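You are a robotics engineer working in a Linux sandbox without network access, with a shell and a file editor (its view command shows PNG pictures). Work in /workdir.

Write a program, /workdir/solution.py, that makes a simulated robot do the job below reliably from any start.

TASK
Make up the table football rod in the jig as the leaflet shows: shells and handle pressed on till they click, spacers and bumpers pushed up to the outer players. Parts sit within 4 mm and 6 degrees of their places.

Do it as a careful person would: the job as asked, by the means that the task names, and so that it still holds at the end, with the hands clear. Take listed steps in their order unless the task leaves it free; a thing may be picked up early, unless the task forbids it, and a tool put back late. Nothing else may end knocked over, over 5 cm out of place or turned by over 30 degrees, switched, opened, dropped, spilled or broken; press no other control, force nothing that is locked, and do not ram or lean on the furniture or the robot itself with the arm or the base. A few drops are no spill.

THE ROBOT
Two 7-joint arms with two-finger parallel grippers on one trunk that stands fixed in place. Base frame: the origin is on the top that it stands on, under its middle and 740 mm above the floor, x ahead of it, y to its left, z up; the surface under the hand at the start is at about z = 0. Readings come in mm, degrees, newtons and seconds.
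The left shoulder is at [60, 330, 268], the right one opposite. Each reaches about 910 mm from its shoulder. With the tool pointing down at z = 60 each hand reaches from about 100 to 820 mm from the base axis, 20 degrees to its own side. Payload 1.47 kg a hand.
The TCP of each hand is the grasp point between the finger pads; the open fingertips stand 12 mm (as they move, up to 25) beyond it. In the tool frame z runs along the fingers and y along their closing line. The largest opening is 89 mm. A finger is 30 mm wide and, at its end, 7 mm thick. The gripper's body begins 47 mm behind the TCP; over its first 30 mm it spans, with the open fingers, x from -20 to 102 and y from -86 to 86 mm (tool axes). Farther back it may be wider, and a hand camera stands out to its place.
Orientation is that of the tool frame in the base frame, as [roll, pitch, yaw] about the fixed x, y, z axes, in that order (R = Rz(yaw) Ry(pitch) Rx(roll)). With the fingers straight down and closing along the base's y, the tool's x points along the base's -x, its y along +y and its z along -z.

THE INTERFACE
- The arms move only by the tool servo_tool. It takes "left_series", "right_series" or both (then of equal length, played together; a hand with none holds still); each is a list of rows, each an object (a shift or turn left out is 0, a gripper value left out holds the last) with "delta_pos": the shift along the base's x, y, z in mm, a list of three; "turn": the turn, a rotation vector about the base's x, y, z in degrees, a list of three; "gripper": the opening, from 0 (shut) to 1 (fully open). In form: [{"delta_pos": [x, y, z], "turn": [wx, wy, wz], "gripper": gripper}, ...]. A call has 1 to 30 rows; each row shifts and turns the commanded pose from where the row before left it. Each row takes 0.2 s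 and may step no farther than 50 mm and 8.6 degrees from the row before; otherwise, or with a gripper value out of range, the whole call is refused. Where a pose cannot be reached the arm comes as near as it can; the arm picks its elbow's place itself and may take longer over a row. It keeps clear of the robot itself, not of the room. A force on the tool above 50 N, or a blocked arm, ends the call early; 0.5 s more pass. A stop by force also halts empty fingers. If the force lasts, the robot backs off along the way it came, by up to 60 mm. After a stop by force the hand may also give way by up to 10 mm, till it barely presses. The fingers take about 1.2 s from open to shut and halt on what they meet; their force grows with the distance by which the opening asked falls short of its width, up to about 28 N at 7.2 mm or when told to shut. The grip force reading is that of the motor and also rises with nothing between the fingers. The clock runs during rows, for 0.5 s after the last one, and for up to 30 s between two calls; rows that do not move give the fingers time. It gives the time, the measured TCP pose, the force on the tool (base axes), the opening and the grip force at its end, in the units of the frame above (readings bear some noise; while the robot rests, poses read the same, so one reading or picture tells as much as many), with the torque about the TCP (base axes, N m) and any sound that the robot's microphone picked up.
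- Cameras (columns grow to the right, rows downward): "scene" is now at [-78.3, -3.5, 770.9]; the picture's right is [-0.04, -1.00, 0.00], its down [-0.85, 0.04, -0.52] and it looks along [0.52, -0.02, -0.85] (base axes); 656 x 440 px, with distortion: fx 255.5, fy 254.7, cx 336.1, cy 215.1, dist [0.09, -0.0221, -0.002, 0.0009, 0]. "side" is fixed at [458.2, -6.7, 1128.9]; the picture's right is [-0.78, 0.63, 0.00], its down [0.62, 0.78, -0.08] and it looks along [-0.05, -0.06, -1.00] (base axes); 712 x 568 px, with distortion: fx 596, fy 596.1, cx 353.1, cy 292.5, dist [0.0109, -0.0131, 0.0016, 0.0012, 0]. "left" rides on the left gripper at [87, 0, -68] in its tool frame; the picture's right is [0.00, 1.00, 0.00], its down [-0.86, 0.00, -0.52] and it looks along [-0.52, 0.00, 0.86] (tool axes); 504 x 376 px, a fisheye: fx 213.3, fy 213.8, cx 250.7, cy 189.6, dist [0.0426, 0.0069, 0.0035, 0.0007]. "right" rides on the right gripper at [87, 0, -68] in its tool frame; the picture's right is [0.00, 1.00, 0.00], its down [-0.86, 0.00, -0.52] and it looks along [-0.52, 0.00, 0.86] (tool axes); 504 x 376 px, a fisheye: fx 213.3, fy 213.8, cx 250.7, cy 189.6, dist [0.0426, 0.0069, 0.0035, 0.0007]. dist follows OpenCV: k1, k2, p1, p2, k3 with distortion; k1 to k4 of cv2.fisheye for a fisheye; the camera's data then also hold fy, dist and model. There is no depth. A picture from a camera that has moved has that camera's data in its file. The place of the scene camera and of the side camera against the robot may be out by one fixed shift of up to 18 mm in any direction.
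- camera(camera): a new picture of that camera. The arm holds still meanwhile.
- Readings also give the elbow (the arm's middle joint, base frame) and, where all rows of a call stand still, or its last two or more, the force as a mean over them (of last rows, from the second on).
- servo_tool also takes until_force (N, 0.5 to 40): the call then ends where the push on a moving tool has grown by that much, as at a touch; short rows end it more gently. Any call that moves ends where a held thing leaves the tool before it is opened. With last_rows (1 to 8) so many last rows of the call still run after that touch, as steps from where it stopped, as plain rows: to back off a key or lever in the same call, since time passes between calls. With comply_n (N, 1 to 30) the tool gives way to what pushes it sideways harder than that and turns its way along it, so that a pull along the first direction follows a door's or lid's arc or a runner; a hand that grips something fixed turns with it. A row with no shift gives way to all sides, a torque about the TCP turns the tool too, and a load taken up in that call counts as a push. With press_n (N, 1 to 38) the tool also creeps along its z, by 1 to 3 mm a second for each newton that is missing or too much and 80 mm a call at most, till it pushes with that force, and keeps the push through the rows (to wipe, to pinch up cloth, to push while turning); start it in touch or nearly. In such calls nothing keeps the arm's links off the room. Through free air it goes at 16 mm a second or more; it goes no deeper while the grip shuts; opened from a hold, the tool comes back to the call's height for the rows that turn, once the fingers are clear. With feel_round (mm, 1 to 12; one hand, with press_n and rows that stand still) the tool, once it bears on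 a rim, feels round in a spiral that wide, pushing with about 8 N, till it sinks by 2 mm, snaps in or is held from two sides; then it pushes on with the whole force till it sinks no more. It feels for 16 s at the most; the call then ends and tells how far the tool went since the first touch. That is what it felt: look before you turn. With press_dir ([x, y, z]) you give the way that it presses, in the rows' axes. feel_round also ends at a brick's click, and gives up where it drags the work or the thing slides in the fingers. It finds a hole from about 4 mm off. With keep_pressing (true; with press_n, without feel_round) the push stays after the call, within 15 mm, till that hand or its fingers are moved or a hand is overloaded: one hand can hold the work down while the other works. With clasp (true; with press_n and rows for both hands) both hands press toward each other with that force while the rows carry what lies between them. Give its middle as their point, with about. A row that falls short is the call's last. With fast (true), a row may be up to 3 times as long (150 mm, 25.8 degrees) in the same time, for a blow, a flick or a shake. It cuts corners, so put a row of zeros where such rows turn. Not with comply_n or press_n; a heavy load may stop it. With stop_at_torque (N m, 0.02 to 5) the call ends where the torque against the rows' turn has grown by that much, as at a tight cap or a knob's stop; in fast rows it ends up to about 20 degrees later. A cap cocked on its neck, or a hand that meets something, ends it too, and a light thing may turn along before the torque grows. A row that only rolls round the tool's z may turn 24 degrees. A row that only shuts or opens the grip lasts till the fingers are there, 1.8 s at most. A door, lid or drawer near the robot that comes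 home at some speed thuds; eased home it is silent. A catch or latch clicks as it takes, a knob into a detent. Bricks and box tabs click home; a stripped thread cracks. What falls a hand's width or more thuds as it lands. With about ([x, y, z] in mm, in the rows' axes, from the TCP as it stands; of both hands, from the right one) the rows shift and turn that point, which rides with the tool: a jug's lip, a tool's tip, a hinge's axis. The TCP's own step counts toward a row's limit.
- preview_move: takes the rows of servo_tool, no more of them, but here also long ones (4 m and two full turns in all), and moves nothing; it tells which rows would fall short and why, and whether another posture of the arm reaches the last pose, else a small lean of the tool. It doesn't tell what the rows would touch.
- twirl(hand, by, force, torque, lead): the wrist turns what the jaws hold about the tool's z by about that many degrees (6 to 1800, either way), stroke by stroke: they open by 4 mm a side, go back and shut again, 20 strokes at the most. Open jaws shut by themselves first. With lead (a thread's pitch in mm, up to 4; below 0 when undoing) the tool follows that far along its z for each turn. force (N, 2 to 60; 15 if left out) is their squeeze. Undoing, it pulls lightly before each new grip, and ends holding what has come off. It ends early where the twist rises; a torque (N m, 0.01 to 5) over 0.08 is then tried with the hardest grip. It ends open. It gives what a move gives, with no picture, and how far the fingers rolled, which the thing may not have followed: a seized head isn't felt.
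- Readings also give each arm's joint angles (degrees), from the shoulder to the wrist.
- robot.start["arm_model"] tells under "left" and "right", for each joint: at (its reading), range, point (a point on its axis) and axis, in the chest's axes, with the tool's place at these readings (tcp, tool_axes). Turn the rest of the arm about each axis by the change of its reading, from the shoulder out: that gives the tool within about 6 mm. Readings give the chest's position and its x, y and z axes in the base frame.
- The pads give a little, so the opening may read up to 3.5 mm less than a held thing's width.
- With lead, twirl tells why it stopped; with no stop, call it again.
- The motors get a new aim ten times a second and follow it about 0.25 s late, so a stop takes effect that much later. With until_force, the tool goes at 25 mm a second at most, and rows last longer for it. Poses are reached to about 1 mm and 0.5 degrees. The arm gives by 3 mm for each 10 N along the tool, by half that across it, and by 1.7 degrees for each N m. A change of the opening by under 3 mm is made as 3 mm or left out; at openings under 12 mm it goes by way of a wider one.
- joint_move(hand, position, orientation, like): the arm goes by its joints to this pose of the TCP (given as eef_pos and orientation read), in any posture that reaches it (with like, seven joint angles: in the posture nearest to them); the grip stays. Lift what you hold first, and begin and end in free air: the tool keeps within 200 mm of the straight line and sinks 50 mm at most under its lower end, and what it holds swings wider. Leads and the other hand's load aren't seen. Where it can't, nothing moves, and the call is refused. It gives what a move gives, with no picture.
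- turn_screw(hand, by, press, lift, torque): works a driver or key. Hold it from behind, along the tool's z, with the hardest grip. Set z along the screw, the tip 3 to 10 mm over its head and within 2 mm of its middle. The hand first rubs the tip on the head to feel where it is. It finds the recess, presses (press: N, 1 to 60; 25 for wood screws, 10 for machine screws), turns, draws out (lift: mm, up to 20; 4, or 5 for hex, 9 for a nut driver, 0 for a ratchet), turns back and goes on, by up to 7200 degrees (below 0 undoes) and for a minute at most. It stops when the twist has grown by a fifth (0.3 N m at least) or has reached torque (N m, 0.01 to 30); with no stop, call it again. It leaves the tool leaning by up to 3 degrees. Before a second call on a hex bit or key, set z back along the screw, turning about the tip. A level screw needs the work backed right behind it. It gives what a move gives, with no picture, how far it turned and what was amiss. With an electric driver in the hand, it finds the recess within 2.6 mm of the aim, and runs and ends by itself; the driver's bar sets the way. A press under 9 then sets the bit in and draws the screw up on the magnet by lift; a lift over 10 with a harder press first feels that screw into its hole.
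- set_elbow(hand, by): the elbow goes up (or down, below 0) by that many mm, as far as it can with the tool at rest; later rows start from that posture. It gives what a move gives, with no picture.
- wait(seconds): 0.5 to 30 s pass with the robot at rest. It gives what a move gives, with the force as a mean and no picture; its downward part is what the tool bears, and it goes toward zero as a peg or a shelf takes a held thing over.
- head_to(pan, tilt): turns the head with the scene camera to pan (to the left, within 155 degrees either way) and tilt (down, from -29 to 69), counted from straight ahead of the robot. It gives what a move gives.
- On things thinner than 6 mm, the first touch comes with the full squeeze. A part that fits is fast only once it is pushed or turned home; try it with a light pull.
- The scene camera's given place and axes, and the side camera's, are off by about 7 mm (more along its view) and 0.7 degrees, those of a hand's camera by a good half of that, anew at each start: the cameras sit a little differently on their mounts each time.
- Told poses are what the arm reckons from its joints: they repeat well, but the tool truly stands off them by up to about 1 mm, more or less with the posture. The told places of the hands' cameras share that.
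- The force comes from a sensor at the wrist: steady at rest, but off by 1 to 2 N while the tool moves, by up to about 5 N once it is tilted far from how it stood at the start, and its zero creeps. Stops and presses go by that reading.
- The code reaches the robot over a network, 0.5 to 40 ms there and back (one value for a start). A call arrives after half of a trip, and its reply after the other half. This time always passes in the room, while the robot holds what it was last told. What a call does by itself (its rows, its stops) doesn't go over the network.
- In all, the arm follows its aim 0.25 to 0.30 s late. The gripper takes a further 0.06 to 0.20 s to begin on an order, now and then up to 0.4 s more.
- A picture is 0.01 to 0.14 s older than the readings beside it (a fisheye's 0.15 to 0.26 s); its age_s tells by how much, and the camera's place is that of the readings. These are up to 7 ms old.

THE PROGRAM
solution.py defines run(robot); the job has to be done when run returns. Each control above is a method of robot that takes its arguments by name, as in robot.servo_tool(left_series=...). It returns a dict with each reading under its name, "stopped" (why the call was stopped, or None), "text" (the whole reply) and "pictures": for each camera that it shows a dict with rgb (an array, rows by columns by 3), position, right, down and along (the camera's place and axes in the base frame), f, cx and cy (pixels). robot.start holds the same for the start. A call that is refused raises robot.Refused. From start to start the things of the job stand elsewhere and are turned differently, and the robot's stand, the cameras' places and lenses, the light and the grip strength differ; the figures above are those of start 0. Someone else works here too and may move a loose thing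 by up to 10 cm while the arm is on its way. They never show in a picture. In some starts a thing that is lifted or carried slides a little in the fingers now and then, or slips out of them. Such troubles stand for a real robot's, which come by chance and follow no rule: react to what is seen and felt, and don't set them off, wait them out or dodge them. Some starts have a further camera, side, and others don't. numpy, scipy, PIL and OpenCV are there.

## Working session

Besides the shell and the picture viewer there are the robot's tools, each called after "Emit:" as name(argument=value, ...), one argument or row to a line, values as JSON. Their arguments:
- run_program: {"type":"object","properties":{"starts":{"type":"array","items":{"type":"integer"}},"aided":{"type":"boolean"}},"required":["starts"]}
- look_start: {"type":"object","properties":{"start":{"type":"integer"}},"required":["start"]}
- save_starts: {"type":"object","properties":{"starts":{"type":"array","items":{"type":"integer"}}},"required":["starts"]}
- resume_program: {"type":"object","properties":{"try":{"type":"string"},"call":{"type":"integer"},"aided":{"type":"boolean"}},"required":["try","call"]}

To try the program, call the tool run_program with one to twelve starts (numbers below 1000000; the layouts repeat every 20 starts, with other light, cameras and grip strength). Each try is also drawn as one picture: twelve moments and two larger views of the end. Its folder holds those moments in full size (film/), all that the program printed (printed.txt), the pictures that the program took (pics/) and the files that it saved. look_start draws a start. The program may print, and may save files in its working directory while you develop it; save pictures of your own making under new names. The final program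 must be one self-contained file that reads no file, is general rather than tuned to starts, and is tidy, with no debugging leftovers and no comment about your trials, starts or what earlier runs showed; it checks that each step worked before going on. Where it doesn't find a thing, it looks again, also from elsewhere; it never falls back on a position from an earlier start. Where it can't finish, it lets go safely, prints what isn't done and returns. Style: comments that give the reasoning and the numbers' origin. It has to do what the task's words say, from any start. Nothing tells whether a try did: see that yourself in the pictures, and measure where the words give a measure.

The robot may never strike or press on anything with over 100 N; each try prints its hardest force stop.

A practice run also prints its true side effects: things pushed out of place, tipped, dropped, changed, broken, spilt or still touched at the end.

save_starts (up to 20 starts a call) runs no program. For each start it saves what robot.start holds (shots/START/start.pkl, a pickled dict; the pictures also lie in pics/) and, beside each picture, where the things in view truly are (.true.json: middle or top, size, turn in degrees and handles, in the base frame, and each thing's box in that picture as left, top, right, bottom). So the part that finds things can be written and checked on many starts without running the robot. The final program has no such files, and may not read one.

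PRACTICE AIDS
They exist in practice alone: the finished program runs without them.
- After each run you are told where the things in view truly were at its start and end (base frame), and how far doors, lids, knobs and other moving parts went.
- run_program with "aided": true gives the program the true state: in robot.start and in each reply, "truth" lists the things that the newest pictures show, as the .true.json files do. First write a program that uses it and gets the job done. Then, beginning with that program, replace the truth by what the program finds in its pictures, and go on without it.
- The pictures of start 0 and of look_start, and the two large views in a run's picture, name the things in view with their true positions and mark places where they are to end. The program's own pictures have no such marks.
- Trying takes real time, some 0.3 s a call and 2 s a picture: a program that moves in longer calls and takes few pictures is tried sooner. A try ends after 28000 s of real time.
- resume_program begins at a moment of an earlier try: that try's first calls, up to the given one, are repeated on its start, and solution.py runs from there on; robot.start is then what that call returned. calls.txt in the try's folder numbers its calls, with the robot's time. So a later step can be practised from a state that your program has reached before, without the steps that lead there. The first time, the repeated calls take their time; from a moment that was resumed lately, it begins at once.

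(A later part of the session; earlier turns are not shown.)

```bash
cd /workdir; sed -n 1,330p src/f_job.py
```

```text
# -------------------------------------------------------------------------------------- job

class Step:
    """A part and its seat in the jig's frame; run_in is its straight way there."""

    def __init__(self, model, side, seat, run_in=-12 * Z):
        where = {1: "left ", 0: "middle ", -1: "right "}[side] if COUNT[model] > 1 else ""
        self.name = f"the {where}{model.name}"
        self.model, self.side, self.seat, self.run_in = model, side, seat, run_in


def threaded(model, side, y):
    """A sleeve's step: from 10 mm before one end of the rod till its leading face is at y."""
    run = (ROD_SHORT if side > 0 else ROD_LONG) + 10 - y
    seat = ROD_SEAT @ flat(side * (y + LENGTH[model] / 2), 0, 0, 90 + 90 * side)
    return Step(model, side, seat, -side * run * Y)


HANDLE_BORE = 45        # its depth
# The middle player is closed first, as it then holds the rod by its collars.
STEPS = (
    [Step(BACK, side, shift([0, 150 * side, NEST_FLOOR])) for side in (-1, 0, 1)]
    + [Step(ROD, 0, ROD_SEAT, -20 * Z)]
    + [Step(FRONT, side, shift([0, 150 * side, NEST_FLOOR + SHELL_THICK])) for side in (0, 1, -1)]
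    + [threaded(SPACER, side, PLAYER_SIDE) for side in (1, -1)]
    + [threaded(BUMPER, side, PLAYER_SIDE + LENGTH[SPACER]) for side in (1, -1)]
    + [threaded(HANDLE, -1, ROD_LONG - HANDLE_BORE)])
COVERED_BY = {BACK: ROD, SPACER: BUMPER}

# Where a part does not go in at once it is tried this far aside; the fits have about 1 mm play.
# The jaws centre a part, so it is tried farther in the first direction, which is along the pads.
SEARCH = sorted((p for p in product(range(-5, 6), range(-2, 3)) if sum(p) % 2 == 0),
                key=lambda p: np.hypot(p[0], 1.4 * p[1]))[:21]

# How far a part's pose may be off (see fit): in the jaws, where it can only slide toward the
# fingertips and tip, and in its seat.
HELD = {BACK: [2, 0.3, 3, 0.3, 4, 0.5], FRONT: [2, 0.3, 3, 0.3, 4, 0.5],
        SPACER: [0.15, 0.3, 3, 0, 0.5, 0.5], BUMPER: [0.15, 0.3, 3, 0, 0.5, 0.5],
        HANDLE: [0.15, 0.3, 3, 0, 4, 0.5]}
SEATED = np.array([3, 3, 3, 0.2, 2, 2])
SETBACKS = 20           # the robot gives up after so many


class Job:
    def __init__(self, robot):
        self.bench = Bench()
        self.hints = []         # parts that are unaccounted for, where they were last known to be
        self.put_aside = []     # parts that have been laid where they are easier to take
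        self.short = {}         # by step: how far a sleeve on the rod may still be from its seat
        self.latest = STEPS[0]  # the step whose part was brought last
        self.snapped = set()    # the steps whose click has been heard
        self.done = set()       # the steps that have passed their check
        self.arms = [Arm(robot, name, self.hear_snap) for name in ("left", "right")]

    def hear_snap(self):
        if self.latest.model in (FRONT, HANDLE):
            self.snapped.add(self.latest)

    # Getting about

    def travel(self, arm, goal):
        """Take a hand to a pose. Beside a wall it goes in stages, to keep the elbow in check."""
        if not near(arm.pose, goal, 20, 10):
            poses, step = self.bench.route(arm, goal)[:-1], 35 if arm.load else 45
            passed, room = 0, self.bench.elbow_room
            while passed < len(poses) and room(arm.shoulder) < 250:
                stage = max(1, int(room(arm.elbow) / 30))       # it goes up to 30 mm for each pose
                with suppress(FellShort):
                    arm.move(*poses[passed:passed + stage], step=step)
                passed += stage
                if room(arm.elbow) < 45:
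                    arm.raise_elbow(20)
            arm.move(*poses[passed:] or poses[-1:], step=step)
            arm.raise_elbow()
        if not near(arm.pose, goal, 1.5, 1):
            arm.move(goal)

    def other(self, arm):
        return self.arms[arm.side > 0]

    def lower_first(self):
        return sorted(self.arms, key=lambda arm: arm.pose[2, 3])

    def park(self, arm):
        """High up and off to the arm's own side, as far as the top reaches."""
        x, y = 400, arm.shoulder[1]
        if self.bench.jig is not None:
            x, y, _ = carry(self.bench.jig, [250, 510 * arm.side, 0])
        goal = tool_pose([x, arm.side * np.clip(arm.side * y, 330, 620), 330], 0)
        try:
            self.travel(arm, goal)
        except FellShort:       # a cornered arm can only get out by its joints
            arm.play(arm.rows_through([shift((330 - arm.aim[2, 3]) * Z) @ arm.aim], 30))
            if arm.pose[2, 3] < SWING_HEIGHT:
                raise
            arm.swing(goal)

    def use(self, arm):
        """Give an arm the bench to itself."""
        self.park(self.other(arm))
        return arm

    def hover(self, arm, tool, height=28):
        arm.stance = tool
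        self.travel(arm, shift(height * upward(tool)) @ tool)

    def descend(self, arm, tool):
        """From hovering, come down by feel."""
        up = upward(tool)
        if not near(arm.aim, shift(28 * up) @ tool, 0.3, 0.3):
            arm.move(shift(28 * up) @ tool)
        if arm.feel(place(tool) - place(arm.aim), 8, 4) and not near(arm.pose, tool, 2.5, 2):
            raise Trouble(f"the {arm.name} hand met something on its way down")

    def withdraw(self, arm):
        arm.load = None
        if arm.grips_something():
            arm.grip(arm.opening + JAW_ROOM)
        arm.move(shift(35 * upward(arm.aim)) @ arm.aim, step=12)
        arm.stance = None

    def feasible(self, plans, run_in=0 * X):
        """The first of the plans whose poses the robot itself says it can reach, or None.

        How near it lets a hand come to a column depends on how wide the jaws then stand. The poses
        are asked for 1.5 mm nearer to the columns, to leave room for corrections.
        """
        verdicts = {}

        def reachable(arm, hold, pose, way):
            key, tool = (arm, id(hold), id(pose)), pose @ hold.tool
            if key not in verdicts:
                self.use(arm).grip(hold.width + hold.room)
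                poses = arm.route(shift(-way) @ tool, TRAVEL_HEIGHT, 0)[-2::-3][::-1]
                verdicts[key] = arm.reaches(poses + [
                    shift(-share * way - 1.5 * X) @ tool for share in (1, 0.75, 0.5, 0.25)] + [
                    shift(-hold.short * unit(way) - 1.5 * X) @ tool])
            return verdicts[key]

        for plan in plans:
            stages = [(plan.source, 0 * X), (plan.target, run_in)]
            if len(verdicts) < 60 and all(reachable(plan.arm, plan.hold, pose, way)
                                          for pose, way in stages if pose is not None):
                self.use(plan.arm).grip(plan.hold.width + plan.hold.room)
                return plan
        return None

    # Looking

    def look_from(self, arm, poses):
        self.use(arm)
        views = []
        for pose in poses:
            with suppress(FellShort):       # a picture from where the hand got to will do
                self.hover(arm, pose, 0)
            arm.grip(FULLY_OPEN)
            views.append(arm.look())
        arm.stance = None
        return views

    def sweep(self, x, asides):
        """For each arm, views from above the leaflet's height, at distances aside of the middle."""
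        middle = 0 if self.bench.jig is None else carry(self.bench.jig, TOP[0].middle)[1]
        return {arm: self.look_from(arm, [
            tool_pose([x, middle + arm.side * y, 280], -90 * arm.side, 15 if y < 400 else 5)
            for y in asides]) for arm in self.lower_first()}

    def close_views(self, pose, count):
        return self.look_from(*self.bench.viewpoints(self.lower_first(), place(pose), count))

    def find_jig(self, x):
        """Draw the hands in and find the jig from above.

        Nearer to the robot than x = 380, an elbow would swing out sideways.
        """
        self.bench.jig = None
        for arm in sorted(self.arms, key=lambda arm: -arm.side * arm.pose[1, 3]):
            arm.move(shift([400, 280 * arm.side, 300] - place(arm.aim)) @ arm.aim)
            arm.raise_elbow()
        first = self.sweep(x, (250, 30))
        found = Survey(sum(first.values(), [])).find(JIG, 0, range(-24, 25, 3), 1)
        if not found or found[0][1] < LIKE_ENOUGH:
            raise Trouble("the jig is not to be seen")
        self.bench.jig = found[0][0]
        return first

    def set_up(self, x):
        """Find the jig, calibrate each camera on its screws, and find what is laid out."""
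        first = self.find_jig(x)
        wide = self.sweep(x, (0, 250, 500))
        self.bench.find_fixtures(sum(wide.values(), []))
        for arm in self.lower_first():
            middle = bearing(place(self.bench.jig) - arm.shoulder) / 2
            # Twists tell the camera's offset from the jig's, heights tell its tilt from both.
            close = self.look_from(arm, [
                tool_pose(carry(self.bench.jig, [x - 380, y, z]), middle + twist, pitch)
                for twist, y, z, pitch in ((-75, 0, 150, 0), (-75, -40, 80, 0), (0, 0, 190, -15),
                                           (0, 0, 100, 0), (75, 40, 80, 0), (75, 0, 150, 0))])
            arm.mount, arm.jig = calibrate(first[arm] + wide[arm] + close, self.bench.jig)
            self.bench.jig = arm.jig
        for part, score in self.bench.sightings(sum(wide.values(), [])):
            # From afar it can't be told which way round the handle lies.
            if score > LIKE_ENOUGH and self.bench.missing(part.model):
                (self.hints if part.model is HANDLE else self.bench.loose).append(part)

    def study(self, hint):
        """Look closely at where a missing part may be."""
        model = next(filter(self.bench.missing, (hint.model, *akin(hint.model))), None)
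        spot = shift(MARKS[HANDLE].at if model is HANDLE else 0 * X)
        views = self.close_views(hint.pose @ spot, 3) if model else []
        # The stand's model takes in free room; nothing on the stand looks like a shell.
        known = [t for t in self.bench.things() if not (t.model is STAND and model in SHELLS)]
        part = make_out(model, hint.pose, views, known) if len(views) > 1 else None
        if part and self.bench.missing(part.model):
            self.bench.loose.append(self.bench.settled(part))

    def find_missing(self):
        """Look where missing parts last were, then all over, then all over from elsewhere."""
        while self.hints:
            self.study(self.hints.pop())
        for x, asides in ((400, (0, 250, 500)), (330, (0, 130)), (520, (120, 380))):
            if any(map(self.bench.missing, COUNT)):
                for hint, score in self.bench.sightings(sum(self.sweep(x, asides).values(), [])):
                    if score > 0.52:        # a fallen part shows only half of its patches
                        self.study(hint)
        for model in filter(self.bench.missing, COUNT):
            raise Trouble(f"a {model.name} is not to be found")

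    def lose(self, part):
        self.bench.forget(part)
        self.hints.append(part)

    def see_load(self, arm):
        """Allow for a slide in the jaws, where it is more than the camera's own error."""
        model, held = arm.load
        if model in HELD:
            pose, share = fit(model, arm.pose @ held, [arm.look()], HELD[model], (12, 8, 5, 3, 3))
            seen = inv(arm.pose) @ pose
            if share > 0.55 and not near(seen, held, 1.2 if model in SHELLS else 2.5, 2):
                arm.load = Thing(model, seen)
            if model in SHELLS and (share < 0.4 or not near(seen, held, 12, 15)):
                raise Trouble(f"the {model.name} has slid too far in the jaws")

    def inspect(self, step):
        """A placed shell's or the rod's pose in the frame of its seat; None if it is not seated.

        Two views may show that it is, but it takes a second look from four sides to say no.
        """
        doubt, play, enough = SEATED, 2.5, 0.4
        if step.model is ROD:           # only its collars show, and they are half hidden
            doubt, play, enough = SEATED * [1, 1, 1, 0, 0.1, 0.1], 4.5, 0.25
        for count in (2, 4):
            views = self.close_views(self.bench.placed[step].pose, count)
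            if len(views) < 2:
                raise Trouble(f"no camera can get near {step.name}")
            seat = self.lower_first()[0].jig @ step.seat        # as the arm that looked has it
            pose, share = fit(step.model, seat, views, doubt, (10, 6, 3, 3))
            if share > enough and near(pose, seat, play, 3.5):
                return inv(seat) @ pose
        return None

    # Taking and putting down

    def seize(self, arm, part, hold):
        """Shut the jaws, and make sure by their opening that they have the part."""
        try:
            arm.grip(0)
            if not hold.width - 5.5 < arm.opening < hold.width + 4.5:   # the pads give by 3.5 mm
                raise Trouble(f"the jaws shut to {arm.opening} mm, not on the {part.model.name}")
        except Trouble:
            arm.grip(max(arm.opening, hold.width) + hold.room)
            raise
        # The jaws centre it.
        off = carry(inv(arm.pose), place(part.pose @ hold.tool))[1]
        arm.load = Thing(part.model, shift(-off * Y) @ inv(arm.pose) @ part.pose)

    def take(self, plan):
        """Look once more from just above a part, grip it and lift it."""
        arm, hold = plan.arm, plan.hold
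        self.hover(arm, plan.source @ hold.tool, 40)
        seen = locate(plan.part, arm.look())
        self.lose(plan.part)            # until it is safe in the jaws
        if seen is None:
            raise Trouble(f"a {plan.part.model.name} does not lie where it did")
        pose = seen @ inv(plan.part.pose) @ plan.source
        part = Thing(plan.part.model, pose)
        self.descend(arm, pose @ hold.tool)
        self.seize(arm, part, hold)
        self.hints.pop()
        arm.source = pose
        way = way_out(arm, part, hold, self.bench.things())
        if way is not None and way.any():
            arm.move(shift(1.5 * Z) @ arm.aim)
            if arm.feel(way, 6, 4):
                raise Trouble(f"the {part.model.name} is caught under the rod")
        arm.move(shift(35 * Z) @ arm.aim, step=9)

    def set_down(self, arm, spot):
        self.hover(arm, shift(25 * Z) @ spot @ inv(arm.load.pose), 0)
        arm.feel(-30 * Z, 6 if arm.load.model is ROD else 4)
        self.bench.loose.append(self.bench.settled(Thing(arm.load.model, spot)))
        self.withdraw(arm)

    def move_aside(self, part, seat):
        """Put a part where it can be taken by the hold that its seat needs, if a hand can."""
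        spots = (self.bench.spots(self.arms, part, seat) if part.model in SHELLS
                 else self.bench.berths(part, seat))
        for _ in range(8):
            plans = self.bench.plans(self.arms, part, list(islice(spots, 8)), -20 * Z, False)
            plan = self.feasible(plans, -20 * Z)
            if plan:
                self.take(plan)
                self.set_down(plan.arm, plan.target)
                self.put_aside.append(self.bench.loose[-1])
                if part.model not in SHELLS:        # it may have rolled
                    self.lose(self.bench.loose[-1])
                    self.find_missing()
                return True
        return False

    def draw_out(self, part):
        """Slide a part that the jaws can't get round into the open, under a fingertip.

        This always ends as a setback, so that the work starts afresh from a look at the part.
        """
        self.lose(part)
        plan = self.feasible(self.bench.drags(self.arms, part))
        if plan:
```

```bash
cd /workdir; sed -n 330,610p src/f_job.py
```

```text
        if plan:
            arm, way = plan.arm, place(plan.target) - place(plan.source)
            self.hover(arm, shift(20 * Z) @ plan.source @ plan.hold.tool, 0)
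            if arm.feel(-26 * Z, 4):
                arm.wipe(way)
                self.hints[-1] = Thing(part.model, shift(way) @ part.pose)
            arm.move(shift(35 * Z) @ arm.aim, step=12)
        raise Trouble(f"no hand could fetch a {part.model.name} from where it lay")

    def worth_regripping(self, part, plans):
        return (part.model in SHELLS and all(plan.cost > DETOUR for plan in plans)
                and not any(part is other for other in self.put_aside))

    def turn_over(self, part, seat):
        """Pass an overturned shell from hand to hand, and put it down the right way up."""
        plans = cheapest_first(self.bench.pickups(self.arms, part, OVERTURNED))
        plan = self.feasible(p for p in plans if self.bench.meeting(p, self.other(p.arm)))
        if not plan:
            self.draw_out(part)
        giver, taker = plan.arm, self.other(plan.arm)
        meeting, hold = self.bench.meeting(plan, taker)
        spot = next((spot for spot in self.bench.spots(self.arms, part, seat)
                     if stance_cost(taker, spot, hold, self.bench.things(but=part)) < 20), None)
        if spot is None:
            raise Trouble("there is no free place to put a shell down")
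        self.take(plan)
        self.travel(giver, meeting @ plan.hold.tool)
        self.see_load(giver)
        part = Thing(part.model, giver.pose @ giver.load.pose)
        tool = part.pose @ hold.tool
        taker.grip(hold.width + JAW_ROOM)
        try:
            self.travel(taker, tool @ shift(-140 * Z))
            taker.move(tool @ shift(-25 * Z))
            taker.feel(25 * tool[:3, 2], 5, 3)
            self.seize(taker, part, hold)
            taker.source, giver.load = spot, None
        finally:
            for arm in self.arms:
                if not arm.load:
                    arm.grip(arm.opening + JAW_ROOM)
                    arm.move(arm.aim @ shift(-140 * Z))
                    self.park(arm)
        self.set_down(taker, spot)

    def let_go(self):
        """After a setback: put back what a hand still holds, and park the hands."""
        for arm in self.lower_first():
            arm.play([{}] * 4)
            if arm.load and not arm.grips_something():
                fallen = arm.pose @ arm.load.pose
                fallen[2, 3] = min(fallen[2, 3], ROD_SEAT[2, 3])
                self.hints.append(Thing(arm.load.model, fallen))
                arm.load = None
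            elif arm.stance is not None:
                arm.shunned.append(arm.stance)
            arm.stance = None
            if arm.load:
                self.set_down(arm, arm.source)
                self.lose(self.bench.loose[-1])         # the setback may have come of mistaking it
            elif arm.pose[2, 3] < TRAVEL_HEIGHT - 10:
                with suppress(FellShort):
                    self.withdraw(arm)
            if self.bench.jig is not None:
                self.park(arm)

    # Fitting the parts

    def lay(self, arm, step, target, run_in):
        """Lower a shell or the rod till it touches; on a wall or a pin it lands 5 mm too high."""
        for dx, dy in SEARCH[:13]:
            goal = target @ shift([dx, dy, 0]) @ inv(arm.load.pose)
            above = shift(-run_in) @ goal
            arm.move(shift((above[2, 3] - arm.aim[2, 3]) * Z) @ arm.aim, above)
            arm.feel(run_in - 4 * Z, 6 if step.model is ROD else 3.5, 1.2)
            if arm.pose[2, 3] < goal[2, 3] + 3.3:
                return
        raise Trouble(f"{step.name} does not drop into its seat")

    def thread(self, arm, step, target, run_in):
        """Get a sleeve 12 mm over the rod's end, by taps too light to turn it in the jaws.

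        A bumper resists briefly as the rod enters it, so only a second touch means a miss.
        """
        start = shift(-run_in) @ target
        self.descend(arm, start @ inv(arm.load.pose))
        for dz, dy in SEARCH:
            before = start @ shift([0, dy, -dz]) @ inv(arm.load.pose)
            goal = place(before) + 22 * unit(run_in)
            arm.move(before)
            try:
                if not all(arm.feel(goal - place(arm.aim), 5, 1.5) for _ in range(2)):
                    return
            except Trouble:
                arm.move(before)
                raise
        arm.move(before)
        raise Trouble(f"{step.name} does not go over the rod's end")

    def unplaced(self, model):
        return [step for step in STEPS if step.model is model and step not in self.bench.placed]

    def tidy(self):
        """Lay parts out properly again that have fallen onto the jig or turned over."""
        for part in list(self.bench.loose):
            seat = self.bench.jig @ self.unplaced(part.model)[0].seat
            if overturned(part):
                self.turn_over(part, seat)
            elif self.bench.on_jig(part):
                if not self.move_aside(part, seat) and part.model in SHELLS:
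                    self.draw_out(part)

    def make_way_for_rod(self):
        """Move a front shell that the seated rod would put out of reach; returns whether it did."""
        ahead = copy(self.bench)
        ahead.loose = [part for part in ahead.loose if part.model is not ROD]
        ahead.loose.append(Thing(ROD, ahead.jig @ ROD_SEAT))
        return any(
            self.worth_regripping(part, plans) and self.move_aside(part, ahead.jig @ later.seat)
            for later, part, plans in ahead.allot(self.arms, self.unplaced(FRONT)))

    def bring(self, step):
        """Fetch a part and lay it on its seat or slide it onto the rod, or prepare for that."""
        model, jig = step.model, self.bench.jig
        run_in = jig[:3, :3] @ step.run_in
        if model is ROD and self.make_way_for_rod():
            return
        _, part, plans = self.bench.allot(self.arms, self.unplaced(model))[0]
        plan = self.feasible(plans, run_in)
        if not plan or self.worth_regripping(part, [plan]):
            if self.move_aside(part, jig @ step.seat):
                return
            plan = self.feasible(plans, run_in)
        if not plan:
            self.draw_out(part)

        arm, target = plan.arm, plan.arm.jig @ inv(jig) @ plan.target
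        self.take(plan)
        start = shift(-run_in) @ target @ inv(arm.load.pose)
        self.hover(arm, start, 28 if model in SLEEVES else 18)
        self.see_load(arm)
        self.latest = step
        (self.thread if model in SLEEVES else self.lay)(arm, step, target, run_in)
        self.bench.placed[step] = Thing(model, jig @ step.seat)
        home, arm.load = target @ inv(arm.load.pose), None
        try:
            ahead = (place(home) - place(arm.aim)) @ unit(run_in) - plan.hold.short
            if model in SLEEVES and ahead > 2:
                arm.feel(ahead * unit(run_in), 8, 3)
        finally:
            self.short[step] = (place(home) - place(arm.pose)) @ unit(run_in)
        self.withdraw(arm)

    def unplace(self, step, why):
        """A part that is not in its place after all counts as missing again, unless it is fast."""
        if not (step in self.snapped or (step.model is ROD and self.snapped)):
            self.hints.append(self.bench.placed.pop(step))
        raise Trouble(f"{step.name} {why}")

    def stand_by(self, step, way):
        """Bring a hand to a placed part, less a way; returns the arm and its pose at the part."""
        plan = self.feasible(self.bench.pushes(self.arms, self.bench.placed[step], way), way)
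        if not plan:
            raise Trouble(f"no hand can get at {step.name}")
        tool = plan.arm.jig @ inv(self.bench.jig) @ plan.target @ plan.hold.tool
        self.hover(plan.arm, shift(-way) @ tool)
        self.descend(plan.arm, shift(-way) @ tool)
        return plan.arm, tool

    def push(self, step):
        """Push a placed part lightly, and hard only if it then stands just before its snap.

        A ring is home, and a front shell is over its pins, if it is felt within 2.5 mm of its seat:
        the 4 mm that are allowed, less the error of the touch.
        """
        along = self.bench.jig[:3, :3] @ unit(step.run_in)
        back = max(0, self.short[step]) + 6
        arm, tool = self.stand_by(step, back * along)
        try:
            touched = arm.feel((back + 6) * along, 4 if step.model is FRONT else 6, 1.2)
            self.short[step] = short = (place(tool) - place(arm.pose)) @ along
            in_place = touched and short < (2.5 if step.model is FRONT else np.inf)
            if in_place and step.model not in RINGS and step not in self.snapped:
                arm.press(along, lambda: step in self.snapped)
        finally:
            arm.move(shift(-4 * along) @ arm.aim)
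        self.withdraw(arm)
        if not in_place:
            self.unplace(step, "is not felt where it belongs")
        if short > 2.5 if step.model in RINGS else step not in self.snapped:
            arm.shunned.append(tool)
            raise Trouble(f"{step.name} has not gone home")

    def centre_rod(self, step):
        """Its collars leave it 2.5 mm of play each way, which pushing sleeves on uses up."""
        for _ in range(4):
            offset = self.inspect(step)
            if offset is None:
                self.unplace(step, "does not lie in the grooves")
            if abs(offset[0, 3]) < 1.3:     # poses are only reached to about 1 mm
                return
            way = -offset[0, 3] * self.bench.placed[step].pose[:3, 0]
            arm, _ = self.stand_by(step, way)
            arm.grip(0)
            arm.feel(way, 10, 1)
            self.withdraw(arm)
        raise Trouble("the rod does not stay centred")

    def finish(self, step):
        """Get a placed part home, or make sure that it still is, unless another now covers it."""
        if any(later.model is COVERED_BY.get(step.model) and later.side in (0, step.side)
               for later in self.bench.placed):
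            return
        if step.model is ROD:
            self.centre_rod(step)
        elif step.model in SHELLS:
            seated = self.inspect(step) is not None
            if not seated and step not in self.snapped:
                self.unplace(step, "does not lie in its seat")
            if step.model is FRONT and not (seated and step in self.snapped):
                self.push(step)
        elif step not in self.snapped:
            self.push(step)

    def assemble(self):
        """Go through the leaflet's steps, then once more to see that all has stayed in place."""
        self.tidy()
        for step in STEPS:
            for _ in range(8):              # shells may first have to be put aside
                if step not in self.bench.placed:
                    self.done.discard(step)
                    self.bring(step)
            if step not in self.bench.placed:
                raise Trouble(f"{step.name} can't be got into a hold that fits its seat")
            # Till a player is closed round the rod, a setback may have shifted anything in the jig.
            if step not in self.done or not self.snapped:
                self.finish(step)
            self.done.add(step)
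        for step in STEPS:
            self.done.discard(step)
            self.finish(step)
            self.done.add(step)

    def work(self):
        """Assemble; after a setback let go, look again (for the jig, from elsewhere) and go on."""
        ready = False
        for setback in range(SETBACKS):
            try:
                self.let_go()
                if not ready:
                    self.set_up(400 + 25 * (setback % 3))
                    ready = True
                self.find_missing()
                self.assemble()
                return
            except (Trouble, LookupError, ValueError, cv2.error) as trouble:    # or an odd picture
                print(f"Setback: {trouble}.")

    def leave(self):
        """End with empty hands, parked well clear of the work."""
        for _ in range(3):
            try:
                return self.let_go()
            except Trouble as trouble:
                print(f"Setback: {trouble}.")


def run(robot):
    job = Job(robot)
    job.work()
    job.leave()
    left = [step.name for step in STEPS if step not in job.done]
    print(f"Not done, or not made sure of: {', '.join(left)}." if left else "The rod is made up.")
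```

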